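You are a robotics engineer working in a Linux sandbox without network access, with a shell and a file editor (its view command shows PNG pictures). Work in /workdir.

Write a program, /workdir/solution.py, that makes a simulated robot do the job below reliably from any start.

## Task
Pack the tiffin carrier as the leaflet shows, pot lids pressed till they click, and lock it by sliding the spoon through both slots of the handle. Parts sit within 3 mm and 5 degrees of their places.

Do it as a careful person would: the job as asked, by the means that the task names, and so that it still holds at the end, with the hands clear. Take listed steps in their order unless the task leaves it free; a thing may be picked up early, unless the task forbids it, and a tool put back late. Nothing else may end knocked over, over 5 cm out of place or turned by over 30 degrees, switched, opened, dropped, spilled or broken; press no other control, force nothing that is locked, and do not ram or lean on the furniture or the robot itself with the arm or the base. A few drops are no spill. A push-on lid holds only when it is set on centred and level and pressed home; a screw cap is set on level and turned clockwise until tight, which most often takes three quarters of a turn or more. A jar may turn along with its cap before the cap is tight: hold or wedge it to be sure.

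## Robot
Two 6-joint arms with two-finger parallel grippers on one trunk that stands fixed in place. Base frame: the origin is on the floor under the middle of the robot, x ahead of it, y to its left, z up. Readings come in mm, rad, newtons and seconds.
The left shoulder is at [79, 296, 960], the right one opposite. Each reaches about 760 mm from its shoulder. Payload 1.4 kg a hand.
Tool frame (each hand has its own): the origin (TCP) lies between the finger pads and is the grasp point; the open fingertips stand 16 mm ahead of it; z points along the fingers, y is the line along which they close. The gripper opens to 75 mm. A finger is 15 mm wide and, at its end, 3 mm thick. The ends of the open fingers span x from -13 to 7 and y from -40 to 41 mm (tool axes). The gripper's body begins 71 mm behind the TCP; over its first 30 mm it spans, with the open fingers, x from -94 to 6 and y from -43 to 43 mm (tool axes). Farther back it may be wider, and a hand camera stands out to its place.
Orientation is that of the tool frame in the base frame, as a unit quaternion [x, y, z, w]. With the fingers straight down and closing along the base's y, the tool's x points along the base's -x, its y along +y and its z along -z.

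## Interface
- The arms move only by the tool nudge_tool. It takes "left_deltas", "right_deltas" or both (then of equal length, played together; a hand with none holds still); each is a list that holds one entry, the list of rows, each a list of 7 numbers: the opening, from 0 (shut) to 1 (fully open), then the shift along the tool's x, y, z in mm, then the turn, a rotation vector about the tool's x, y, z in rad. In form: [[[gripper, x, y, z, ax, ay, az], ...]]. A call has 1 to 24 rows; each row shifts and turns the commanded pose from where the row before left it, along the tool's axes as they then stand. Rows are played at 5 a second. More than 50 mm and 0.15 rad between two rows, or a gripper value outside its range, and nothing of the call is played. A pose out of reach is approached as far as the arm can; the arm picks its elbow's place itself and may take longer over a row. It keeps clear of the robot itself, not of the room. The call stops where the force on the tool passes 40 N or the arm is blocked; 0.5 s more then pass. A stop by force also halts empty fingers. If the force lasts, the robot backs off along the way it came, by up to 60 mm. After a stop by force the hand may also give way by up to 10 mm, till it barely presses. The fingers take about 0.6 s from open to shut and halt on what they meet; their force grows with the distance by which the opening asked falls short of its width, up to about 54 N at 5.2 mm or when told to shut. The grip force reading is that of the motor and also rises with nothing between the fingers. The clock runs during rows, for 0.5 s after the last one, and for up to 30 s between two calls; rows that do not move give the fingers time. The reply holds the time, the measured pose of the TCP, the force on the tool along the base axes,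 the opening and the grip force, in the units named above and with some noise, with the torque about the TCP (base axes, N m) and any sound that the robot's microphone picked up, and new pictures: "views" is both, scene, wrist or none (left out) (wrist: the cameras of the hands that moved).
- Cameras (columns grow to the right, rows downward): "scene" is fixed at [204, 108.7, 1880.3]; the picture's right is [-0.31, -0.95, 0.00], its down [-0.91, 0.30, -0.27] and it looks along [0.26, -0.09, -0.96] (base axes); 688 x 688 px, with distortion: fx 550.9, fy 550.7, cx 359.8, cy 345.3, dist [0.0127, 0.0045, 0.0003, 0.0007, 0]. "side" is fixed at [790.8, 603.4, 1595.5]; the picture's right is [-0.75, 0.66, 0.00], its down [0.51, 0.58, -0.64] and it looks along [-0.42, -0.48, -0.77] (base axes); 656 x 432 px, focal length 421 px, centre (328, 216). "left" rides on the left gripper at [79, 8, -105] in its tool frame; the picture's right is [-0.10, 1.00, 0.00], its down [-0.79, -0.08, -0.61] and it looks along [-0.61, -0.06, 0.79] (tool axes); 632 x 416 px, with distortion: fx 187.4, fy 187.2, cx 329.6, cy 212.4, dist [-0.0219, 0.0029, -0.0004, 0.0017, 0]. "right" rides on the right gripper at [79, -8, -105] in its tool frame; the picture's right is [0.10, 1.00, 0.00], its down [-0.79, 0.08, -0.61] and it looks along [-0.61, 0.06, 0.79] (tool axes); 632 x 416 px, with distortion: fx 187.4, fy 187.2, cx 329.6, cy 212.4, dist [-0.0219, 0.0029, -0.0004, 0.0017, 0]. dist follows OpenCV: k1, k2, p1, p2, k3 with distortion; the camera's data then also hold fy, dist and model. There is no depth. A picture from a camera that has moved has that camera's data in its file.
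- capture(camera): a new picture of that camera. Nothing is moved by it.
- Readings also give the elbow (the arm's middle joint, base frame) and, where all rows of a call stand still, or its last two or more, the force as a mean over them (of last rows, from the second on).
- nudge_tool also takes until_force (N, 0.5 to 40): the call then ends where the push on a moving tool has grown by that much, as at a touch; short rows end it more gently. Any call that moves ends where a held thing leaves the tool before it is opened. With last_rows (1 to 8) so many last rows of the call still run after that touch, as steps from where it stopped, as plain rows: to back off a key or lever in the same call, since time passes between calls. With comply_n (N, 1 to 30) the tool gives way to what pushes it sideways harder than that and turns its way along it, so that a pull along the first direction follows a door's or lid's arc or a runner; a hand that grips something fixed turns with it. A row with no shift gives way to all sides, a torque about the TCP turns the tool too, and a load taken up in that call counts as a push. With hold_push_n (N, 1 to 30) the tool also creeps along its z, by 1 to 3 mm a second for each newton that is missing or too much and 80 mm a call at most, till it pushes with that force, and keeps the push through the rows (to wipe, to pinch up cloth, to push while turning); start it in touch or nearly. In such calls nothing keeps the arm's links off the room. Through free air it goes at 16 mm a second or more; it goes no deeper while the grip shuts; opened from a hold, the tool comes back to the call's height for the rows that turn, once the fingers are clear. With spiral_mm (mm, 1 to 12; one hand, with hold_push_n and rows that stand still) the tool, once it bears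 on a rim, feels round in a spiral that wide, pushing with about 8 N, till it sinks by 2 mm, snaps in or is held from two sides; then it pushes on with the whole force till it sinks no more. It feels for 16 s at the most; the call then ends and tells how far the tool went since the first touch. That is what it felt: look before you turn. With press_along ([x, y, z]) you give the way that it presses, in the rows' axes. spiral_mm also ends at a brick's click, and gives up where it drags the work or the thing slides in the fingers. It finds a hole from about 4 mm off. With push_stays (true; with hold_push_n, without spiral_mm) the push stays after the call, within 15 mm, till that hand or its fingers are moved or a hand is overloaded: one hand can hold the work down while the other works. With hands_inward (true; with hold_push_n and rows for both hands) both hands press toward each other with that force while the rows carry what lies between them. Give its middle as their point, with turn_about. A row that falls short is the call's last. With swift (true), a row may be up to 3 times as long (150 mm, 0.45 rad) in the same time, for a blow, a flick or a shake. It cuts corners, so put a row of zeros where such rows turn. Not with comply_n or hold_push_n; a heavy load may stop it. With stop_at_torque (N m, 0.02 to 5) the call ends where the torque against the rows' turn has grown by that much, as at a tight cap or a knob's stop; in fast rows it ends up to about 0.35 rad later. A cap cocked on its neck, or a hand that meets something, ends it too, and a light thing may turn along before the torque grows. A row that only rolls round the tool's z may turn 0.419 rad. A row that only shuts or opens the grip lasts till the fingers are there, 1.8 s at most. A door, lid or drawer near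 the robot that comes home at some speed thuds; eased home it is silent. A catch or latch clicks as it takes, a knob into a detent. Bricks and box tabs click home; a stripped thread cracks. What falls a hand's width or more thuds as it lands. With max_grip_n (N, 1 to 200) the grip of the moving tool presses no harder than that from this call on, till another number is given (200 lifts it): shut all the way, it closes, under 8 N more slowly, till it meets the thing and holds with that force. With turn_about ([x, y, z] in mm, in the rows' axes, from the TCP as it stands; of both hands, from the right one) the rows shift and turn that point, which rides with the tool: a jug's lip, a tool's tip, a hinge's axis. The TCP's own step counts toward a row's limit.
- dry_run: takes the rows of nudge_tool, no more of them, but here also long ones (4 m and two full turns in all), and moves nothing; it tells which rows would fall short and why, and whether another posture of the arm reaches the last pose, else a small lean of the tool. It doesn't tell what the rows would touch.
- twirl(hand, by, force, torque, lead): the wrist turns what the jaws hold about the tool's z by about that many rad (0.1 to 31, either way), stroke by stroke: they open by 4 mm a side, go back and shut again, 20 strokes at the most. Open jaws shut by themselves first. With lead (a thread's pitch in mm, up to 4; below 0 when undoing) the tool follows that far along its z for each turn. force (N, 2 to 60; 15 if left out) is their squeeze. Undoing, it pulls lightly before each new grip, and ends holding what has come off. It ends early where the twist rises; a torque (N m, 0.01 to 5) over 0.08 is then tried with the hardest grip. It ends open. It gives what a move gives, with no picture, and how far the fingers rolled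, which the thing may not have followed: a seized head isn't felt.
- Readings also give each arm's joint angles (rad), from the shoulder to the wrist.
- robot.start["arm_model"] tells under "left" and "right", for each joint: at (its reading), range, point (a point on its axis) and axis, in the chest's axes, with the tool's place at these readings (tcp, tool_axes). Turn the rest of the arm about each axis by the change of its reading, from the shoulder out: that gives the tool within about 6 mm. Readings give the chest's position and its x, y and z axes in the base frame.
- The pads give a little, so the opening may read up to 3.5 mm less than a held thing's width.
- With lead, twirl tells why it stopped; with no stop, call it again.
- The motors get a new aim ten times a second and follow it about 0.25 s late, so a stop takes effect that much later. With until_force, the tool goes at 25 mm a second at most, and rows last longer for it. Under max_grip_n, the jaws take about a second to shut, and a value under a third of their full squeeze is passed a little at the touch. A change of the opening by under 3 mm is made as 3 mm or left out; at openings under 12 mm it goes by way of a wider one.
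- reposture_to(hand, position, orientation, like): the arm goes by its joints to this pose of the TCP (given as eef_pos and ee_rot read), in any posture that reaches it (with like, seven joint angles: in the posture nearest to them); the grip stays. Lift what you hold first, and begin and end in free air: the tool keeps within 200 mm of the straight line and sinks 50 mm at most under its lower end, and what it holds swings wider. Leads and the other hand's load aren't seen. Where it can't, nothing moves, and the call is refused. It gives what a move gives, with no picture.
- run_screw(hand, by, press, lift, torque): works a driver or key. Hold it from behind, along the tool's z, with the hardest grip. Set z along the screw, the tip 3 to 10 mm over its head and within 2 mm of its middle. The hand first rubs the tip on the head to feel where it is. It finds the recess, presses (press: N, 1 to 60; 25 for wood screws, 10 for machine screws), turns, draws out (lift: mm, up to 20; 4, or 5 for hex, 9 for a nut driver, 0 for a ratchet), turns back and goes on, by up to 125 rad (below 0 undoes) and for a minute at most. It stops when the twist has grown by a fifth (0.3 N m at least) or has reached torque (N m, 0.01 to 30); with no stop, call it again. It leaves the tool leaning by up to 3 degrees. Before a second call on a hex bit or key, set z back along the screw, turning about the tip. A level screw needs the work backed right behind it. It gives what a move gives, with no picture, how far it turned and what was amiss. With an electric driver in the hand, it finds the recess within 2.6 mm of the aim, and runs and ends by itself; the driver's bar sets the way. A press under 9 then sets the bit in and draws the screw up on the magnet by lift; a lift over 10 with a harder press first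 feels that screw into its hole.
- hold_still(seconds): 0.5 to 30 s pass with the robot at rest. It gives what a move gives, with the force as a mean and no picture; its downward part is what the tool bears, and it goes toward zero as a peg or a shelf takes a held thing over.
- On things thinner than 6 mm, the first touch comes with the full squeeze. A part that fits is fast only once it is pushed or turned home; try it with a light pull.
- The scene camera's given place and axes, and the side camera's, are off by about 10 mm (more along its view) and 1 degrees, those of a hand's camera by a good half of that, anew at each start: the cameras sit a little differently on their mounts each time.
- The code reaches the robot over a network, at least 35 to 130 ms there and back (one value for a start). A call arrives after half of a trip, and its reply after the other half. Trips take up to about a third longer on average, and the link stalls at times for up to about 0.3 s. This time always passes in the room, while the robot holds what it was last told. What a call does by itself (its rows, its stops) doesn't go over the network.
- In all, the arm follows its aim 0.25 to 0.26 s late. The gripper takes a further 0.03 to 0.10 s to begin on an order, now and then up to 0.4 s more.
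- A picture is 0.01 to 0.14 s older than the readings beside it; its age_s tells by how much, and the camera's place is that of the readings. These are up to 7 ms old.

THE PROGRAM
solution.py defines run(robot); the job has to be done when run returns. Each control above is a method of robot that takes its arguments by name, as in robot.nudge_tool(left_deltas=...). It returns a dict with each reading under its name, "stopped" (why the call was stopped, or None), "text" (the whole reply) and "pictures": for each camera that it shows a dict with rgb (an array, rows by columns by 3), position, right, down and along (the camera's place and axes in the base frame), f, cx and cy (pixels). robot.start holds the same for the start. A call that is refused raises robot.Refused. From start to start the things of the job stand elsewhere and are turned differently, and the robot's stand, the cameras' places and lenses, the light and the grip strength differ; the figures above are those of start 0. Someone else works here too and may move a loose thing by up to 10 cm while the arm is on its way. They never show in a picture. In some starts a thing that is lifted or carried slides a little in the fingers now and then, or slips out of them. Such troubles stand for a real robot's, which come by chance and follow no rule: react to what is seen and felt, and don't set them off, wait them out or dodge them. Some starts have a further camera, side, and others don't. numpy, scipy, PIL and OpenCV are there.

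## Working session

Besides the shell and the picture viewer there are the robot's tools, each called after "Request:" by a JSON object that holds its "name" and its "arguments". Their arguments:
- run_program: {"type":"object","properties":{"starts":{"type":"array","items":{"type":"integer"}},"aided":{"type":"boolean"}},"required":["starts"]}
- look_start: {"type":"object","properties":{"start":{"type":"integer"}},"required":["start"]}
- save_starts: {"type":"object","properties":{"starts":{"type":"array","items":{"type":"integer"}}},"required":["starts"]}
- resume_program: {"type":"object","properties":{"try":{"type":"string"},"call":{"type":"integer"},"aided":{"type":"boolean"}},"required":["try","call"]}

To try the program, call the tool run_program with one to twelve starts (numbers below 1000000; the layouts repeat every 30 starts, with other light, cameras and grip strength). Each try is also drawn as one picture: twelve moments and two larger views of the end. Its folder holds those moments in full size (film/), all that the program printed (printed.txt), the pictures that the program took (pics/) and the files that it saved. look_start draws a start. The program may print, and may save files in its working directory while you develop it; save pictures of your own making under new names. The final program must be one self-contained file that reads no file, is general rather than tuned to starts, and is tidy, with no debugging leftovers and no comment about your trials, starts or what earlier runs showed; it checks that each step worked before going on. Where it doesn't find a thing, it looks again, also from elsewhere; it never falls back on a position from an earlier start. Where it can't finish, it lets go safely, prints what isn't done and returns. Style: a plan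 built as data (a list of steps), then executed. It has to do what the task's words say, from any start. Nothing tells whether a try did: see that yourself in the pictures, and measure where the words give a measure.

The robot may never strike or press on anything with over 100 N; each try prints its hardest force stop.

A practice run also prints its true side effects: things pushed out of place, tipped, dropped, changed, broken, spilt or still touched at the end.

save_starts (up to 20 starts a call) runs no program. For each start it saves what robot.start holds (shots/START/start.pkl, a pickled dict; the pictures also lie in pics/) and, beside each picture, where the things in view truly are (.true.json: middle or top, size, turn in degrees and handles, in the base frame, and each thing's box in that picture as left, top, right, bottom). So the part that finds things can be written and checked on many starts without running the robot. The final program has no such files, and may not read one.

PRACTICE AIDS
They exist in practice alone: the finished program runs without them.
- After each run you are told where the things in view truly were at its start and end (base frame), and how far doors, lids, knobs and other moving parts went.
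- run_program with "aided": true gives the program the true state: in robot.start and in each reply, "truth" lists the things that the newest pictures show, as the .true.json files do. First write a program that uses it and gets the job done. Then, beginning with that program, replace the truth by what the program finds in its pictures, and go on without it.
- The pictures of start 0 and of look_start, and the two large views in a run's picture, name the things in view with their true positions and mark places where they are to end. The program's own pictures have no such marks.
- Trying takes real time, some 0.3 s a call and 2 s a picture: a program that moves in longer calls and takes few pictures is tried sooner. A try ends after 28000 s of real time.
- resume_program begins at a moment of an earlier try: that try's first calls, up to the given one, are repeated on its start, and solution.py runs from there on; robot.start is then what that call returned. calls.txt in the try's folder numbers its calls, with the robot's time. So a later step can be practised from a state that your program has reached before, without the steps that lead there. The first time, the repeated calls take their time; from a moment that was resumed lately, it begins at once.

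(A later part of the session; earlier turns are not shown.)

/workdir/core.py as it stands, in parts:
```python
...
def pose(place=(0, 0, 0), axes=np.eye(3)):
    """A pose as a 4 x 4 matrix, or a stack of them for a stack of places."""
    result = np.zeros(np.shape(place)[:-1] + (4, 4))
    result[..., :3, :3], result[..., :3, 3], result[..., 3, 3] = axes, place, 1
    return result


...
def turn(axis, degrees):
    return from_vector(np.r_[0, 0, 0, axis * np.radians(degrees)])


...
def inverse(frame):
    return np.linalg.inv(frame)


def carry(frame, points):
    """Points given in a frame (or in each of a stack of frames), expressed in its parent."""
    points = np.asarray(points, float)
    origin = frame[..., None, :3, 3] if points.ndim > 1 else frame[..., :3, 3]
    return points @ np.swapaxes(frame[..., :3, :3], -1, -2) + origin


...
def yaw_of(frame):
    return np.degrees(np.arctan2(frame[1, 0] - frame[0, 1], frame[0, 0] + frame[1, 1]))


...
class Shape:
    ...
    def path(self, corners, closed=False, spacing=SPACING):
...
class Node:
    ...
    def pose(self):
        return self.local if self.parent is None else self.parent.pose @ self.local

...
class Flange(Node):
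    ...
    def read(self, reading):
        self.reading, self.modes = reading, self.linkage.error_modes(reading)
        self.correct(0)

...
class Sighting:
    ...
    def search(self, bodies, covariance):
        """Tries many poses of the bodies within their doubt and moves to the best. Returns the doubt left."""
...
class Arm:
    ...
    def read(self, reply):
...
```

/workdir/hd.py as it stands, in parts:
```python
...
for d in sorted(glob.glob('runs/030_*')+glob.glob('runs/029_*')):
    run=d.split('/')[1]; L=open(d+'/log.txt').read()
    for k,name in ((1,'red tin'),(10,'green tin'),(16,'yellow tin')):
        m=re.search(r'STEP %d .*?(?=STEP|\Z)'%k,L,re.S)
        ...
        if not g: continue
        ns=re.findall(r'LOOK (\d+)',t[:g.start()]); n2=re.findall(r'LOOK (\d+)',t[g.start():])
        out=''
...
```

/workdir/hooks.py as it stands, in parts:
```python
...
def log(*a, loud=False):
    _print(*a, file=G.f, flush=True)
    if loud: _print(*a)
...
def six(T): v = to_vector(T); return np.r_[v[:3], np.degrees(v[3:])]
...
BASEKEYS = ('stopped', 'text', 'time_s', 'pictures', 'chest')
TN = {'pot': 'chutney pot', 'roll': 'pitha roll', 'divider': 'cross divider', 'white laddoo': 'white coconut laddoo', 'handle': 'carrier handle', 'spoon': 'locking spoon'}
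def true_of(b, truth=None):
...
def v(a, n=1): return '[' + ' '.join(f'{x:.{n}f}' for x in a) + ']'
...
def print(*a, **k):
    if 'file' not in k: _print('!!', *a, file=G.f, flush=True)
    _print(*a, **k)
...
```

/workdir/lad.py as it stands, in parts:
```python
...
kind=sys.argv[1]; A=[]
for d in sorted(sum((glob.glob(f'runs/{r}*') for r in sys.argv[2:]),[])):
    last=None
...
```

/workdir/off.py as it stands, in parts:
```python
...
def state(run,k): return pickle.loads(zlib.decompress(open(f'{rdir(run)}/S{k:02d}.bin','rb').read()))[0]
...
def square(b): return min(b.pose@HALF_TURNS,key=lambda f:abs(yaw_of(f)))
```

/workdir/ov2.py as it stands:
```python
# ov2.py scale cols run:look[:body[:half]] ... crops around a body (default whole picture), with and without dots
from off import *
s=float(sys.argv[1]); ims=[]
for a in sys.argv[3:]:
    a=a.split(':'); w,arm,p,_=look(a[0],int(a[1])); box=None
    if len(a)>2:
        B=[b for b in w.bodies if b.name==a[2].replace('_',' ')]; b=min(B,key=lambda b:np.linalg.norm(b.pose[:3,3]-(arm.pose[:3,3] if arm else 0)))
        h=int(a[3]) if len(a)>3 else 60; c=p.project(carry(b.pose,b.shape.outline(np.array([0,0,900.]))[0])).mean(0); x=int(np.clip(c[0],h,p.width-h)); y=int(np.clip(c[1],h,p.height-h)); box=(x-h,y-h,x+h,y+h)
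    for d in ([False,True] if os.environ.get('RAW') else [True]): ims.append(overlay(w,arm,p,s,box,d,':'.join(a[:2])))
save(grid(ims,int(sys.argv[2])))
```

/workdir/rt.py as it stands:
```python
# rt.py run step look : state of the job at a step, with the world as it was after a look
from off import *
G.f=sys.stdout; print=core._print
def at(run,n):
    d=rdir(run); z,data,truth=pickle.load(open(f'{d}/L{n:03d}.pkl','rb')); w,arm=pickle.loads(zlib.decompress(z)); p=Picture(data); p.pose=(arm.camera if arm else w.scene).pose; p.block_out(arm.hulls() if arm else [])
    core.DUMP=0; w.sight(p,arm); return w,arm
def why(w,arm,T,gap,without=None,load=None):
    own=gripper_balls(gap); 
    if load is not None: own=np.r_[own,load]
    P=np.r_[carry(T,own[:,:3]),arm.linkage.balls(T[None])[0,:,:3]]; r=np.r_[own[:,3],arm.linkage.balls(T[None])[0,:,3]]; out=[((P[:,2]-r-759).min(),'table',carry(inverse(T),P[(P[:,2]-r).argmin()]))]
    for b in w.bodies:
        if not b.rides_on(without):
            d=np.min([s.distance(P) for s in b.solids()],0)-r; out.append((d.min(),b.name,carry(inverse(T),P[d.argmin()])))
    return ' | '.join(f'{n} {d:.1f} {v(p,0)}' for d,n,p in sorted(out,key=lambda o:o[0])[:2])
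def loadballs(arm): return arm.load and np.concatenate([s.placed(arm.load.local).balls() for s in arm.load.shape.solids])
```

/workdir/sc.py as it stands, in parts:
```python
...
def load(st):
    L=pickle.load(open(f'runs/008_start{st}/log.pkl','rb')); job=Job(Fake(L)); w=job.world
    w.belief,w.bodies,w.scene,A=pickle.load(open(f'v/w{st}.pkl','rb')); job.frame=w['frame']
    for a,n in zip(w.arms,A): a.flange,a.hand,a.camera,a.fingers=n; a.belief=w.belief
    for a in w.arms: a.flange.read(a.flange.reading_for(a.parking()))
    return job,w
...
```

```bash
cd /workdir && export OMP_NUM_THREADS=1; cat > ry.py <<'E'
from rt import *
import re
A=[]
for d in sorted(sum((glob.glob(f'runs/{r}*') for r in sys.argv[1:]),[])):
    run=d[5:]; L=open(d+'/log.txt').read()
    if not os.path.exists(d+'/S20.bin'): continue
    job=state(run,20); w=job.world; g,y=square(w['green tin']),square(w['yellow tin'])
    t=L[L.index('STEP 17'):L.index('STEP 20') if 'STEP 20' in L else None]; n=int(re.findall(r'LOOK (\d+)',t)[-1])
    # gauge: green tin, from all truths in that stretch
    tr=[pickle.load(open(f'{d}/L{int(k):03d}.pkl','rb'))[2] for k in re.findall(r'LOOK (\d+)',t)]
    tr=[x for x in tr if x and any(q['name']=='green tin' for q in x)]
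    if not tr: continue
    gt=[q for q in tr[-1] if q['name']=='green tin'][0]; rolls=[q for q in tr[-1] if q['name']=='pitha roll']
    yt=[q for q in tr[-1] if q['name']=='yellow tin']
    dyaw=(gt['yaw']-90-yaw_of(g)+90)%180-90; M=pose(gt['centre'])@turn(Z,dyaw)@pose(-carry(g,[0,0,28]))
    Y=M@y; out=''
    for x in 34,0,-34:
        if not rolls: break
        p=min((carry(inverse(Y),q['centre']) for q in rolls),key=lambda p:np.hypot(p[0]-x,p[1])); e=p-[x,0,13.7]
        b=min((b for b in w.bodies if b.name=='roll'),key=lambda b:np.linalg.norm(carry(inverse(y),b.pose[:3,3])[:2]-[x,0])); q=carry(inverse(y),b.pose[:3,3])-[x,0,0]
        out+=f' | {v(e[:2])} est {v(q[:2])}'
        if np.abs(e[:2]).max()<6: A.append(np.r_[x,e[:2],q[:2]])
    print(run,'y-g',v(six(inverse(g)@y)),'yt' if yt else '',out)
A=np.array(A); print(A[:,1:].mean(0),A[:,1:].std(0),(A[:,1:3]-A[:,3:]).std(0))
for x in 34,0,-34: print(x,A[A[:,0]==x,1:].mean(0),A[A[:,0]==x,1:].std(0))
E
python3 ry.py 028 029 030
```

```text
028_start32 y-g [1.3 0.9 50.7 0.0 0.1 -1.9]   | [1.2 -1.3] est [0.7 -1.4] | [-0.9 1.5] est [-0.8 1.2] | [-2.9 -0.7] est [-2.6 0.1]
028_start33 y-g [-0.1 1.6 51.4 0.9 0.1 -1.9]   | [0.7 0.1] est [1.0 0.4] | [1.8 -0.4] est [1.7 -0.7] | [-0.6 0.2] est [-0.7 0.2]
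028_start34 y-g [-0.5 -0.9 50.9 0.1 0.1 0.2]   | [-0.5 -0.4] est [-0.2 -0.3] | [-0.3 -2.0] est [-0.6 -0.3] | [-2.7 -2.6] est [-1.7 -0.3]
028_start46 y-g [1.1 -1.0 50.5 0.1 0.2 0.3]   | [-0.2 -0.2] est [0.3 -0.2] | [-1.0 -1.6] est [3.2 -0.8] | [-1.3 1.5] est [-0.0 -0.2]
029_start55 y-g [0.4 1.6 50.2 0.1 0.2 -0.2]   | [-0.1 0.5] est [-1.0 0.2] | [-0.6 0.9] est [1.5 0.7] | [1.7 -1.1] est [1.5 -0.7]
029_start63 y-g [-0.6 -2.1 51.2 -0.3 -0.0 -0.2]   | [-1.9 1.1] est [-1.4 -0.1] | [-1.5 0.1] est [-0.9 -0.8] | [3.7 1.0] est [2.8 0.3]
029_start65 y-g [0.3 -1.5 50.6 0.5 -0.1 1.3]   | [-0.3 -0.3] est [-1.0 0.2] | [1.3 -0.7] est [3.6 0.8] | [1.7 -0.4] est [1.8 -0.9]
029_start68 y-g [0.3 -0.8 50.2 0.4 -0.1 1.0]   | [-2.1 -1.2] est [-0.8 -0.5] | [-2.5 0.1] est [-1.1 0.6] | [2.1 2.2] est [6.6 0.4]
029_start73 y-g [-0.4 1.8 49.9 -0.0 -0.0 -1.1]   | [1.9 -0.5] est [1.6 0.1] | [0.5 -0.9] est [-0.8 -0.7] | [0.3 -2.1] est [0.3 -1.1]
029_start78 y-g [0.6 -0.4 50.4 0.2 0.2 -0.7]   | [-3.2 0.5] est [-2.6 1.4] | [-0.1 -1.1] est [-0.0 -1.3] | [-0.1 -0.7] est [0.9 -0.4]
029_start82 y-g [-0.1 1.4 50.3 0.0 0.2 -0.3]   | [-1.0 -0.6] est [-0.7 0.5] | [-2.0 -0.4] est [-5.9 1.0] | [1.0 -1.1] est [0.4 -1.0]
029_start89 y-g [0.8 0.8 50.2 -0.0 0.1 0.1]   | [-0.5 0.3] est [0.0 -1.1] | [0.0 1.1] est [2.5 0.3] | [-0.2 0.7] est [-0.3 0.2]
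030_start103 y-g [-1.0 -0.8 50.4 0.2 -0.0 0.7]   | [1.8 0.5] est [0.2 0.6] | [0.7 -0.9] est [0.6 0.1] | [-1.1 -0.5] est [-0.6 -0.8]
030_start63 y-g [0.9 0.9 50.4 0.1 0.1 0.5]   | [0.7 0.5] est [1.0 0.4] | [-1.8 0.8] est [-1.0 0.4] | [-0.5 -1.0] est [-0.2 -0.3]
030_start90 y-g [0.1 1.6 51.4 0.9 -0.1 0.7]   | [-2.8 0.7] est [-2.4 -0.2] | [-0.9 0.3] est [-0.7 -0.1] | [-0.6 -1.7] est [1.1 -0.2]
030_start92 y-g [-0.9 1.7 50.1 0.2 0.1 0.5]   | [-0.7 0.3] est [-0.5 0.3] | [-0.5 -2.7] est [-4.1 -1.4] | [33.5 -2.7] est [29.9 -1.4]
030_start93 y-g [-0.4 -0.2 50.1 -0.1 -0.1 -0.0]   | [-69.0 0.6] est [-69.0 -0.3] | [-35.0 0.6] est [-35.0 -0.3] | [-1.0 0.6] est [-1.0 -0.3]
030_start95 y-g [0.8 -0.8 50.5 0.0 0.2 -1.3]   | [-1.6 1.2] est [-1.0 1.1] | [0.8 -1.3] est [-0.6 -0.4] | [-0.6 1.3] est [1.1 -0.1]
030_start98 y-g [1.0 0.5 50.3 0.1 0.3 -0.1] yt  | [-2.6 0.1] est [-2.1 -0.1] | [0.4 -0.5] est [0.4 0.5] | [0.6 1.2] est [1.1 0.2]
[-0.3 -0.2 -0.  -0.1] [1.4 1.1 1.9 0.7] [1.4 0.9]
34 [-0.6  0.1 -0.5  0.1] [1.5 0.7 1.2 0.7]
0 [-0.4 -0.4 -0.2 -0. ] [1.1 1.1 2.3 0.8]
-34 [-0.  -0.2  0.6 -0.3] [1.6 1.3 1.9 0.5]
```

```bash
cd /workdir && cat > rel.py <<'E'
import sys,re,glob,numpy as np
A={}
for d in sorted(sum((glob.glob(f'runs/{r}*') for r in sys.argv[1:]),[])):
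    L=open(d+'/log.txt').read().split('\n'); name=None
    for i,l in enumerate(L):
        m=re.match(r' WAY (.*) (left|right) cost',l)
        if m: name=m.group(1).split()[-1]
        if l.startswith('   creep') and i+1<len(L) and "'max_grip_n': 200" in L[i+1] and ' T[' in L[i-1] and ' T[' not in L[i+1] and name:
            f=lambda s:np.array(re.search(r'\[([^\]]*)\]',s).group(1).split(),float)
            miss=f(l); dp=f(L[i+1])-f(L[i-1]); lag=np.array(re.search(r'lag \[([^\]]*)\]',L[i-1]).group(1).split(),float)
            n=0
            while L[i-1-n].startswith('   c') and not L[i-1-n].startswith('   creep'): n+=1
            A.setdefault(name,[]).append(np.r_[miss,miss-dp,dp,lag,n])
np.set_printoptions(precision=2,suppress=True,linewidth=200)
for k,a in A.items():
    a=np.array(a); print(k,len(a),'miss',a[:,:3].std(0),a[:,:3].mean(0),'after',a[:,3:6].std(0),'drift',a[:,6:9].std(0),'calls',np.bincount(a[:,-1].astype(int)),'corr',[round(np.polyfit(a[:,9+j]-a[:,9+j].mean(),a[:,6+j],1)[0],2) for j in range(3)])
    if k in('roll','laddoo'): print('  r after pct',np.percentile(np.hypot(a[:,3],a[:,4]),[50,75,90,97,100]), 'by calls',[(n,np.hypot(*a[a[:,-1]==n,3:5].T).mean().round(2)) for n in (1,2,3,4)])
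E
python3 rel.py 028 029 030
```

```text
tin 42 miss [0.54 0.57 0.61] [-0.35  0.34 -0.97] after [0.98 0.95 1.14] drift [1.07 0.93 1.04] calls [ 0 29  4  2  7] corr [np.float64(0.31), np.float64(0.48), np.float64(0.25)]
pot 66 miss [0.49 0.5  0.55] [-0.16  0.03 -0.48] after [0.64 0.66 0.68] drift [0.61 0.54 0.69] calls [ 0 55  6  0  1  3  1] corr [np.float64(0.14), np.float64(0.17), np.float64(0.1)]
divider 22 miss [ 1.11  1.93 11.56] [-0.38 -0.45 -3.07] after [ 1.05  1.75 11.38] drift [0.77 0.48 0.77] calls [ 0 18  1  1  1  1] corr [np.float64(0.48), np.float64(0.16), np.float64(0.33)]
laddoo 79 miss [0.46 0.44 0.71] [-0.02 -0.02 -0.15] after [0.58 0.47 1.02] drift [0.49 0.56 0.94] calls [ 0 51 14  6  5  3] corr [np.float64(0.05), np.float64(0.2), np.float64(0.18)]
  r after pct [0.71 0.96 1.12 1.34 1.49] by calls [(1, np.float64(0.65)), (2, np.float64(0.89)), (3, np.float64(0.65)), (4, np.float64(0.64))]
roll 55 miss [0.45 0.36 0.75] [-0.1  -0.14 -0.09] after [0.57 0.55 1.02] drift [0.46 0.48 0.86] calls [ 0 25 22  4  3  1] corr [np.float64(-0.03), np.float64(0.13), np.float64(0.14)]
  r after pct [0.71 1.06 1.29 1.89 3.09] by calls [(1, np.float64(0.66)), (2, np.float64(0.93)), (3, np.float64(0.76)), (4, np.float64(1.72))]
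lid 24 miss [0.58 0.5  0.51] [ 0.04  0.02 -0.43] after [0.75 0.72 0.8 ] drift [0.54 0.53 0.61] calls [ 0 23  1] corr [np.float64(-0.06), np.float64(-0.04), np.float64(-0.06)]
handle 36 miss [0.91 0.42 0.66] [-0.56  0.18 -0.91] after [1.37 0.72 1.37] drift [1.41 0.76 1.39] calls [ 0 18  7  2  7  2] corr [np.float64(0.43), np.float64(0.35), np.float64(0.39)]
spoon 20 miss [0.7  0.73 0.53] [-0.1   0.13 -0.02] after [0.87 0.78 0.91] drift [0.87 0.97 0.75] calls [ 0 14  3  0  1  1  1] corr [np.float64(0.53), np.float64(0.46), np.float64(0.39)]
```

```bash
cd /workdir && python3 lg.py 030_start95 22 22 | cut -c1-210 | sed -n 8,75p
```

```text
LOOK 156 c573 r h[0.3 0 -0.4] fg0.42  | spoon 258 s0.54 d[-0.3 -0.1 0 0 0 0.2]
c574 r2 [316.3 -161.5 812.0] lag [1.0 0.6 -1.0] 0.1 F [-1 -1 1] g46.1
c575 r3 [314.4 -159.8 782.0] lag [1.8 -0.7 -0.4] 0.3 F [-0 -1 1] g46.1
c576 r1 [314.9 -160.6 781.6] lag [1.9 -0.6 0.2] 0.4 F [0 1 0] g46.1
c577 r2 [314.8 -160.3 781.7] lag [2.0 -0.9 0.1] 0.3 F [1 0 0] g32.6
c578 r4 [314.6 -159.1 833.6] lag [2.0 -1.6 3.0] 0.3 F [-0 0 -2] g32.6 T[325 -72 826 y-90 t0]
LOOK 157 c579 r h[0.7 -0.2 -0.2] fg0.44  | spoon 164 s0.25 d[0.2 0.1 -0.2 -0.2 0 0.3]
LOOK 158 c579 r h[0.7 -0.2 -0.2] fg0.44  | spoon 163 s0.25 d[0.2 0.6 -0.4 -0.1 0.2 0.3]
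c580 r7 [344.6 -231.6 872.4] lag [1.1 0.1 1.1] 0.4 F [-0 1 -1] g32.6 T[364 -144 865 y-96 t0]
c581 r7 [372.9 -302.0 910.5] lag [1.1 0.2 0.2] 0.4 F [-1 0 -1] g32.6 T[402 -216 904 y-102 t0]
c582 r7 [401.2 -372.2 946.2] lag [1.6 -0.1 1.5] 0.2 F [-2 2 -1] g32.6 T[440 -289 939 y-108 t0]
LOOK 159 c583 r h[-0.2 0.2 0] fg0.53  | spoon 163 s0.50 d[0.2 -0.2 0.4 0.3 0.4 -0.3]
c584 r2 [407.1 -357.4 945.9] lag [1.6 0.3 2.5] 0.4 F [1 0 0] g32.6 T[445 -275 939 y-108 t0]
c585 r1 [407.6 -357.0 947.0] lag [1.2 0.3 2.4] 0.1 F [-2 2 -1] g32.6 T[446 -275 939 y-108 t0]
LOOK 160 c586 r h[0.2 -0.1 0] fg0.50  | spoon 163 s0.50 d[0 0 0 0 0.3 0]
c587 r1 [409.9 -346.8 948.0] lag [1.6 -0.5 1.6] 0.5 F [2 -1 -0] g32.6 T[447 -264 940 y-108 t0]
LOOK 161 c588 r h[0.1 0 0] fg0.51  | spoon 162 s0.49 d[-0.1 -0.1 -0.4 -0.3 0.3 0]
LOOK 162 c588 r h[0.1 0 0] fg0.51  | spoon 162 s0.49 d[-0.1 -0.1 -0.3 -0.3 0.3 0]
c589 r1 [414.9 -335.3 946.5] lag [1.4 0.6 2.5] 0.6 F [-2 1 -0] g32.6 T[452 -253 939 y-108 t1]
LOOK 163 c590 r h[0.2 -0.1 0] fg0.54  | spoon 156 s0.49 d[0 -0.1 -0.2 -0.2 0.1 0]
LOOK 164 c590 r h[0.1 -0.1 0] fg0.54  | spoon 156 s0.49 d[0 -0.1 -0.2 -0.2 0.1 0]
c591 r3 [424.0 -305.9 946.9] lag [1.5 0.1 2.3] 0.3 F [2 -1 1] g32.6 T[461 -223 940 y-108 t1]
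c592 r3 [433.4 -276.3 948.2] lag [1.3 -0.3 1.2] 0.4 F [-3 0 -2] g32.6 T[471 -193 942 y-108 t1]
c593 r1 [434.1 -276.9 947.2] lag [0.6 -0.2 1.3] 0.3 F [-2 -0 -0] g32.6 T[471 -193 940 y-108 t1]
LOOK 165 c594 r h[-0.2 0.2 0] fg0.53  | spoon 137 s0.46 d[-0.1 0 -0.1 -0.1 -0.1 0.1]
LOOK 166 c594 r h[-0.2 0.2 0] fg0.53  | spoon 137 s0.47 d[-0.1 0 -0.1 -0.1 0 0.1]
c595 r4 [447.6 -228.6 948.5] lag [2.0 -1.0 -0.3] 0.3 F [-4 -0 -2] g32.6 T[486 -146 942 y-108 t1]
c596 r1 [448.5 -229.4 947.8] lag [1.8 -0.9 -0.7] 0.4 F [-2 -0 -0] g32.6 T[487 -146 942 y-108 t1]
c597 r1 [449.0 -230 946.1] lag [1.5 -0.3 0.4] 0.2 F [0 -0 0] g32.6 T[487 -148 939 y-108 t1]
c598 r1 [448.6 -230.6 946.0] lag [1.7 0.6 1.0] 0.2 F [-2 1 -1] g32.6 T[486 -147 939 y-108 t1]
LOOK 167 c599 r h[-0.3 0.1 0] fg0.52  | spoon 118 s0.33 d[-0.1 -0.1 -0.3 -0.2 -0.1 0.1]
c600 r2 [451.8 -216.3 947.0] lag [2.3 0.6 0.4] 0.5 F [-2 -0 -0] g32.6 T[490 -134 940 y-108 t1]
c601 r1 [452.7 -215.6 946.8] lag [1.7 0.2 0.5] 0.5 F [-1 -0 -1] g32.6 T[492 -134 940 y-108 t1]
LOOK 168 c602 r h[0 -0.1 0.1] fg0.53  | spoon 108 s0.39 d[0.1 0 -1.2 -0.9 -0.5 -0.1] | frame 280 s0.27 d[1.4 -1.8 0 0 0 0.1]
c603 r2 [453.1 -204.8 946.2] lag [5.5 6.4 0.8] 1.7 F [0 -5 2] g32.6 T[492 -125 941 y-109 t1]
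c604 r1 [453.8 -203.6 945.6] lag [7.4 9.5 1.6] 3.0 F [-4 -4 -1] g32.6 T[493 -124 941 y-109 t1]
c605 r1 [453.8 -204.3 945.7] lag [1.8 1.0 0.5] 0.4 F [4 -1 1] g32.6 T[493 -123 940 y-109 t1]
creep -> [3.0 5.6 0.8] [-0.2 -1.9 -0.6] SHORT
c606 r1 [452.5 -215.5 946.8] lag [2.2 0.1 0.4] 0.5 F [4 1 1] g32.6 T[490 -132 942 y-108 t2]
LOOK 169 c607 r h[0 0.2 0.2] fg0.51  | spoon 109 s0.35 d[-0.1 0 1.4 0.9 -0.4 0.1]
c608 r1 [451.1 -213.8 947.6] lag [1.4 1.1 0.8] 0.5 F [2 0 -2] g32.6 T[490 -132 943 y-109 t2]
c609 r2 [452.0 -203.0 947.7] lag [5.1 6.2 1.0] 1.8 F [-4 -4 -0] g32.6 T[493 -123 943 y-110 t2]
c610 r1 [452.7 -202.1 947.2] lag [6.9 9.0 1.6] 2.7 F [-2 -4 -1] g32.6 T[493 -123 943 y-109 t2]
c611 r1 [452.6 -203.1 947.4] lag [1.8 1.8 0.5] 0.9 F [-2 -0 -1] g32.6 T[493 -123 943 y-109 t2]
creep -> [3.0 5.5 0.5] [0.3 -1.7 -0.6] SHORT
c612 r1 [451.7 -214.4 945.9] lag [2.8 -0.4 1.4] 0.4 F [3 0 -0] g32.6 T[490 -131 943 y-108 t3]
LOOK 170 c613 r h[0.1 0.2 0.2] fg0.53  | spoon 112 s0.37 d[-0.2 0.1 1.8 1.1 0 0.2] | frame 270 s0.24 d[0.4 -1.1 0 0 0 -0.5]
c614 r1 [449.1 -212.4 946.6] lag [2.5 1.2 1.1] 0.4 F [-4 -0 -3] g32.6 T[490 -132 943 y-110 t2]
c615 r2 [452.1 -202.1 946.0] lag [4.7 6.8 1.6] 1.4 F [-4 -4 -1] g32.6 T[493 -123 942 y-110 t1]
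c616 r1 [452.4 -200.3 946.3] lag [6.0 9.3 1.6] 2.4 F [3 -3 1] g32.6 T[494 -121 941 y-110 t2]
c617 r1 [452.9 -202.0 947.2] lag [1.9 2.5 0.2] 0.7 F [-1 -0 -1] g32.6 T[494 -121 942 y-110 t1]
creep -> [1.5 5.9 -0.8] [0 -1.8 -0.5] SHORT
c618 r2 [453.5 -215.7 945.6] lag [1.9 0.9 2.2] 0.8 F [1 2 -2] g32.6 T[491 -132 943 y-108 t4]
LOOK 171 c619 r h[0 0.3 0.2] fg0.53  | spoon 112 s0.36 d[-0.3 -0.1 1.1 0.6 -0.1 0.2] | frame 267 s0.21 d[-0.7 -1.4 0 0 0 0.6]
c620 r1 [451.6 -211.7 946.5] lag [3.5 1.6 1.8] 0.5 F [-2 -0 -2] g32.6 T[492 -131 943 y-109 t2]
c621 r1 [451.8 -211.1 946.9] lag [4.4 1.5 1.2] 0.9 F [-4 -0 -1] g32.6 T[492 -130 943 y-109 t2]
c622 r1 [452.1 -210.6 946.7] lag [5.0 1.1 1.0] 1.1 F [-1 -0 0] g32.6 T[492 -130 943 y-109 t2]
c623 r1 [452.2 -210.2 946.0] lag [5.6 0.4 1.4] 1.5 F [-4 -1 -1] g32.6 T[492 -129 942 y-109 t2]
c624 r2 [454.9 -201.1 947.0] lag [8.7 5.9 0.8] 2.5 F [1 -3 2] g32.6 T[495 -121 941 y-109 t1]
c625 r1 [455.9 -199.7 945.8] lag [10 8.3 1.4] 3.6 F [-6 -5 -1] g32.6 T[496 -120 941 y-109 t1]
c626 r1 [455.1 -201.9 947.2] lag [6.1 2.8 0] 1.6 F [-1 -1 -1] g32.6 T[495 -121 941 y-109 t1]
creep -> [3.1 6.1 -0.9] [-0.1 -2.4 0] SHORT
c627 r2 [453.8 -215.7 944.2] lag [4.4 0.7 3.9] 1.4 F [2 1 -0] g32.6 T[491 -132 943 y-108 t5]
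LOOK 172 c628 r h[0.2 0.1 0.1] fg0.53  | spoon 114 s0.36 d[0.1 -0.2 1.2 0.7 -0.1 0.1]
c629 r1 [451.2 -212.5 947.1] lag [4.3 3.6 2.4] 1.0 F [-2 0 -2] g32.6 T[492 -132 943 y-109 t2]
c630 r1 [452.8 -209.2 947.1] lag [2.5 2.3 1.7] 0.8 F [-2 -1 -1] g32.6 T[493 -129 943 y-109 t2]
c631 r1 [452.5 -209.1 947.0] lag [1.5 2.0 1.2] 0.6 F [1 1 0] g32.6 T[493 -127 943 y-109 t2]
c632 r1 [452.0 -208.9 947.0] lag [0.9 1.4 0.7] 0.6 F [2 0 -0] g32.6 T[492 -128 943 y-109 t2]
```

```bash
cd /workdir && export OMP_NUM_THREADS=1; python3 lg.py 030_start95 22 22 | cut -c1-210 | sed -n 76,140p | grep -v "^c6[3-9][0-9] r1 " | tail -50; RAW=1 python3 ov2.py 2 2 030_start95:168 030_start95:171
```

```text
creep -> [3.7 4.7 0.9] [0.1 -1.2 -0.3] SHORT
!! spoon: the spoon does not go in
c636 r2 [451.6 -216.3 943.8] lag [2.6 2.2 3.7] 1.3 F [-0 1 -3] g32.6 T[489 -132 943 y-108 t5]
c638 r2 [448.8 -231.9 947.7] lag [2.6 4.2 2.5] 1.0 F [4 0 -1] g32.6 T[486 -148 942 y-108 t2]
c639 r4 [434.1 -275.6 949.0] lag [2.5 2.6 1.2] 0.9 F [1 0 -1] g32.6 T[471 -192 942 y-107 t1]
c640 r3 [425.9 -306.1 949.4] lag [1.2 3.5 0.1] 0.7 F [2 -0 -1] g32.6 T[463 -222 942 y-107 t1]
c641 r3 [415.8 -332.4 946.1] lag [0.7 0.3 0.9] 0.3 F [-0 -0 0] g32.6 T[453 -249 939 y-108 t1]
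c642 r2 [410.5 -345.2 948.4] lag [0.3 -0.5 0.3] 0.1 F [1 1 0] g32.6 T[448 -261 941 y-108 t0]
c644 r2 [401.3 -371.8 945.3] lag [-0.1 0.1 1.5] 0.1 F [0 0 -1] g32.6 T[440 -288 937 y-108 t0]
c645 r12 [313.6 -158.1 837.2] lag [1.2 -1.4 -0.2] 0.3 F [1 0 1] g32.6 T[324 -70 828 y-90 t2]
c647 r2 [313.8 -161.3 810.3] lag [1.8 0.2 -0.5] 0.3 F [0 -1 -0] g32.6 T[324 -73 800 y-90 t2]
c648 r2 [314.9 -159.6 796.7] lag [1.3 -0.2 -1.9] 0.2 F [-0 1 0] g32.6 T[326 -72 786 y-90 t2]
c649 r2 [316.7 -158.6 781.6] lag [-0.5 -1.4 -2.2] 0.4 F [1 1 2] g32.6 T[327 -70 775 y-90 t0]
c652 r3 [312.7 -161.6 810] lag [1.7 0.1 -1.6] 0.4 F [1 0 -1] g44.5
c653 r24 [143.1 -504.4 1007.2] lag [-0.6 -0.3 0.1] 0.5 F [-1 2 -2] g44.5
locate ['spoon'] 1
LOOK 173 c654 scene  | spoon 261 s0.55 d[0.3 0.3 0 0 0 0]
c655 r14 [253.8 -120.5 1008.6] lag [4.4 0.4 -0.4] 0.3 F [-1 -2 -1] g44.5
LOOK 174 c656 r h[-0.3 0 0] fg0.54  | spoon 254 s0.35 d[-0.2 -0.2 0 0 0 -0.1]
c657 r14 [141.6 -501.8 1008.9] lag [2.2 -2.2 -0.5] 0.4 F [-0 2 -3] g44.5
WAY spoon right cost 2.5 drop 0 from [317.1 -66.  774.7] pick h90 p30 r-0 put h72 p30 r0 grip [ -0.  -92.9   6.7]
c658 r23 [316.2 -159.8 834.5] lag [3.0 -0.4 1.4] 0.4 F [-3 -0 -0] g44.5
LOOK 175 c660 r h[0.4 0.5 -0.3] fg0.42  | spoon 239 s0.53 d[-0.2 -0.2 0 0 0 0.2]
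c661 r2 [318.1 -161.7 808.7] lag [1.3 1.4 -0.5] 0.4 F [-1 0 1] g44.5
c662 r2 [318.4 -156.9 782.3] lag [0.4 -1.4 -1.2] 0.2 F [-1 0 1] g44.5
c664 r2 [317.6 -159.0 781.0] lag [0.1 -0.9 -0.5] 0.2 F [0 -0 2] g32.6
c665 r4 [317.0 -159.3 834.9] lag [0.9 -0.5 0.3] 0.1 F [1 -0 -2] g32.6 T[326 -71 828 y-89 t0]
LOOK 176 c666 r h[0.2 0.2 0.1] fg0.43  | spoon 145 s0.25 d[-0.5 0.1 -0.3 -0.2 0.1 0.8]
LOOK 177 c666 r h[0.2 0.2 0.1] fg0.43  | spoon 145 s0.26 d[-0.8 0.5 -0.5 -0.2 0.5 0.9]
c667 r9 [359.8 -264.6 892.7] lag [0.4 1.4 -1.6] 0.1 F [-3 0 -0] g32.6 T[384 -178 886 y-99 t0]
c668 r9 [400.7 -367.0 944.9] lag [1.3 1.7 1.3] 0.1 F [-3 2 -1] g32.6 T[439 -283 938 y-108 t0]
LOOK 178 c669 r h[-0.3 0.2 -0.1] fg0.53  | spoon 146 s0.51 d[-0.3 -0.2 0.4 0.3 0.3 0]
LOOK 179 c669 r h[-0.3 0.2 -0.1] fg0.53  | spoon 146 s0.50 d[-0.3 -0.2 0.4 0.3 0.3 0]
c671 r2 [407.5 -348.8 947.3] lag [-0.1 0.4 0.9] 0.4 F [2 -1 0] g32.6 T[446 -267 940 y-108 t0]
LOOK 180 c672 r h[0.3 -0.1 0] fg0.50  | spoon 146 s0.52 d[0 -0.2 0 -0.1 0.2 -0.1] | frame 198 s0.21 d[0.6 -1.0 0 0 0 0.1]
LOOK 181 c674 r h[0.1 0 0] fg0.50  | spoon 146 s0.52 d[-0.1 -0.2 -0.2 -0.1 0.2 0]
c675 r2 [416.1 -327.3 947.8] lag [1.2 0.6 0.7] 0.2 F [2 -0 -0] g32.6 T[454 -245 940 y-108 t1]
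LOOK 182 c676 r h[0.1 -0.1 -0.1] fg0.53  | spoon 140 s0.50 d[0 0 -0.3 -0.1 0.4 -0.1]
c677 r3 [424.8 -299.8 946.9] lag [1.8 1.9 1.4] 0.5 F [0 -1 0] g32.6 T[462 -217 940 y-108 t1]
c678 r3 [435.2 -269.0 947.9] lag [1.3 0.9 0.4] 0.4 F [-2 -0 -1] g32.6 T[473 -186 941 y-108 t1]
LOOK 183 c679 r h[0 0 -0.2] fg0.50  | spoon 125 s0.49 d[-0.1 0 0.4 0.2 -0.1 0.1]
LOOK 184 c679 r h[0 0 -0.1] fg0.50  | spoon 125 s0.49 d[-0.1 0 0.4 0.2 -0.1 0.1]
c680 r4 [449.6 -222.4 948.0] lag [1.7 1.6 -0.7] 0.2 F [-2 0 1] g32.6 T[488 -140 941 y-108 t1]
LOOK 185 c682 r h[0.1 -0.2 -0.3] fg0.51  | spoon 108 s0.46 d[0.1 0 -0.4 -0.3 -0.1 0]
c683 r2 [454.7 -208.2 946.4] lag [0.6 1.9 -0.6] 0.4 F [-4 -0 -1] g32.6 T[493 -126 940 y-108 t1]
LOOK 186 c684 r h[0 -0.2 0] fg0.51  | spoon 101 s0.37 d[-0.3 0 -0.3 -0.1 -0.2 0.2]
c685 r2 [458.4 -191.5 945.1] lag [1.4 1.0 0.7] 0.4 F [-4 -0 -0] g32.6 T[497 -109 939 y-108 t1]
LOOK 187 c687 r h[0.1 -0.2 -0.1] fg0.51  | spoon 91 s0.31 d[0.1 0 -0.3 -0.1 -0.1 -0.1]
c688 r2 [465.0 -173.7 946.9] lag [0.6 0.9 0] 0.5 F [0 0 -0] g32.6 T[504 -91 941 y-108 t1]
c690 r3 [465.3 -172.7 975.2] lag [0.6 0.8 1.5] 0.5 F [-3 -2 -2] g44.5
```

View /workdir/v/m0.png

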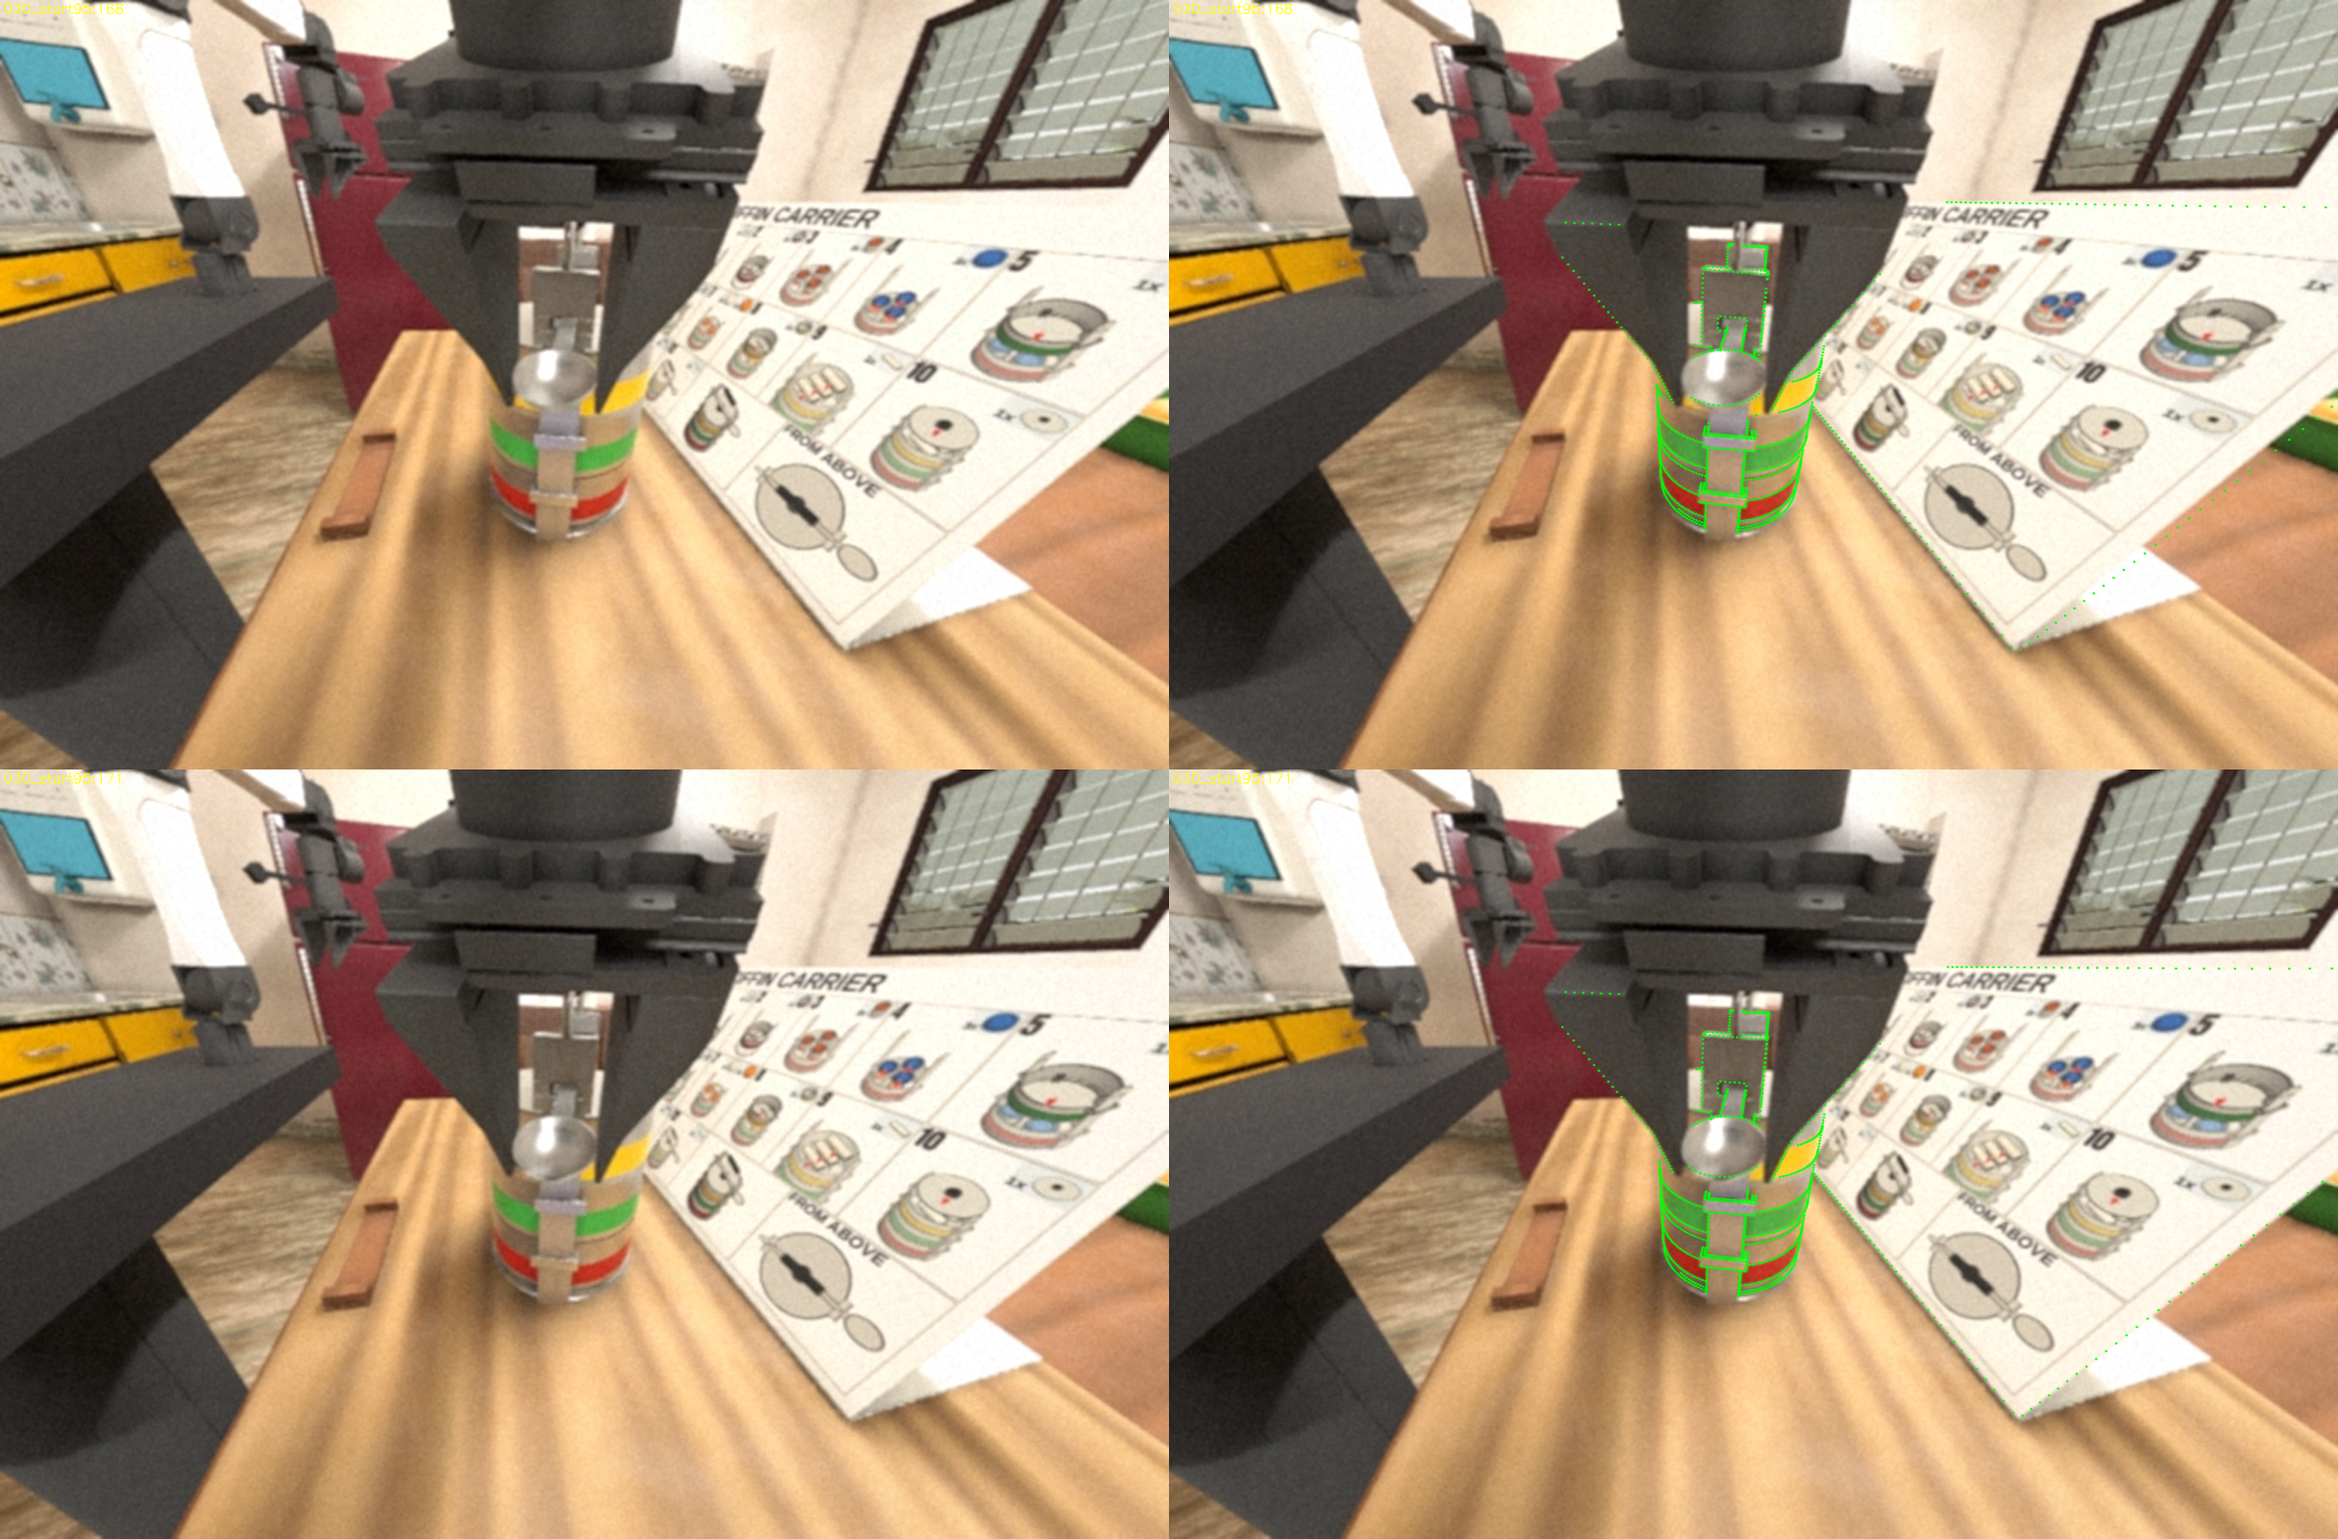

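```bash
cd /workdir && cat > spn.py <<'E'
import sys,re,glob,numpy as np
for d in sorted(sum((glob.glob(f'runs/{r}*') for r in sys.argv[1:]),[])):
    L=open(d+'/log.txt').read()
    if 'STEP 22' not in L: continue
    t=L[L.index('STEP 22'):]; out=''; held=False; last=None
    for l in t.split('\n'):
        m=re.match(r' WAY.* put (.*) grip',l)
        if m: out+=' <'+m.group(1)+'>'
        if re.match(r'   c\d',l): held=' T[' in l; tt=re.search(r'T\[\S+ \S+ (\d+) y\S+ t(\d+)',l)
        m=re.match(r'  LOOK \d+ (c\d+).*\| spoon (\d+) s(\S+) c\S+ d\[([^\]]*)\]',l)
        if m and held and m.group(1)!=last: last=m.group(1); out+=f' {m.group(4).split()[3]}'+(f'({tt.group(1)[1:]},{tt.group(2)})' if tt and int(tt.group(1))>930 else '')
        if 'SHORT' in l: out+=' X'
    print(d[5:],out[:330])
E
python3 spn.py 027 028 029 030
```

```text
028_start32  <h92 p20 r0> -1.7 1.6(41,2) -1.1(40,0) 0.2(42,1) -0.3(41,1) -0.1(42,1) -0.4(43,2) -0.1(43,2) -0.1(41,1)
028_start33  <h76 p39 r0> -0.1 0.1(42,1) -0.1(42,1) -0.1(42,1) 0.2(43,0) -0.2(41,1) -0.2(40,1) -0.2(40,1) 1.0(41,1)
028_start34  <h67 p25 r-0> -0.3 0.1(40,1) 0.3(41,1) -0.1(40,2) -0.2(40,2) -0.0(41,2) -0.1(41,2) -0.4(40,2) -0.0(40,1)
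028_start46  <h69 p25 r0> -1.1 1.0(43,1) 0.1(40,0) -0.1(40,0) -0.2(40,0) -0.1(40,0) -0.0(41,0) -0.1(40,0) -0.4(41,0)
029_start55  <h75 p30 r0> -0.8 0.9(42,1) 0.1(39,0) -0.1(41,0) -0.0(41,0) -0.1(40,0) -0.3(40,0) -0.4(41,0) -0.2(40,1)
029_start63  <h78 p40 r0> -0.5 0.3(39,0) -0.1(39,0) -0.0(40,0) -0.0(40,0) -0.1(39,0) -0.3(41,0) -0.3(40,0) 0.1(40,1)
029_start65  <h78 p25 r-0> -0.7 1.0(41,1) 0.4(39,1) -0.3(40,1) X 1.1(42,1) 0.5(42,1) -0.4(40,0) -1.0(40,0) -0.3(41,1) X 0.7(43,2) X 0.1(43,2) -0.2(41,2)
029_start68 
029_start73  <h74 p30 r0> -0.3 0.1(39,0) 0.3(38,0) -0.2(39,1) X 1.2(41,1) 0.1(41,0) -0.2(39,0) -0.0(39,0) -0.2(41,0) -0.3(40,1)
029_start78  <h67 p25 r-0> -1.1 0.5(40,1) -0.0(40,1) -0.0(40,1) -0.1(40,2) -0.3(40,2) -0.2(41,2) -0.4(40,2) -0.5(41,2)
029_start82  <h87 p35 r0> -0.0 <h88 p35 r-0> 0.4 4.2(49,6) 0.5(38,2) <h88 p40 r-0> 0.6 4.2(45,5) 0.0(38,1) -0.1(39,0) -0.2(38,1) -0.3(38,0) -0.2(39,2) -0.5(40,2) 0.1(40,1)
029_start89  <h75 p35 r-0> -0.5 0.1(43,0) 0.1(38,0) -0.2(40,0) 0.1(40,0) -0.1(39,0) -0.3(40,0) -0.1(40,0) -0.2(39,0)
030_start103  <h68 p25 r-0> -0.1 0.5(40,0) -0.2(40,1) -0.1(40,2) -0.1(41,1) -0.2(41,2) -0.0(41,2) -0.3(41,2) 0.2(41,2)
030_start63  <h75 p40 r0> -0.3 0.1(42,0) -0.1(40,0) -0.1(41,0) 0.0(40,0) -0.2(40,0) -0.1(40,0) -0.1(41,0) -0.2(41,1)
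030_start90  <h75 p30 r0> 0.1 0.2(42,0) 0.2(39,0) -0.2(40,0) -0.1(39,0) -0.0(40,0) -0.1(38,0) -0.2(39,0) -0.2(41,0)
030_start92 
030_start93  <h75 p40 r-0> -0.5 0.2 0.4(42,1) -0.1(40,0) 0.1(38,0) -0.0(40,0) -0.2(40,0) -0.4(40,0) -0.1(41,0) -0.0(41,0)
030_start95  <h72 p25 r0> -0.2 0.3(39,0) 0.0(39,0) -0.3(40,0) -0.2(39,1) -0.1(40,1) -0.2(39,1) -0.9(40,1) X 0.9(42,2) X 1.1(43,3) X 0.6(43,4) X 0.7(43,5) X <h72 p30 r0> -0.2 0.3(38,0) -0.1(40,0) -0.1(40,0) -0.1(40,1) 0.2(41,1) -0.3(41,1) -0.1(40,1) -0.1(40,1)
030_start98  <h74 p25 r0> -0.9 1.1(41,1) 0.0(38,1) -0.1(40,0) -0.1(40,1) -0.6(39,1) 0.3(40,2) -0.8(40,1) -0.6(41,1)
```

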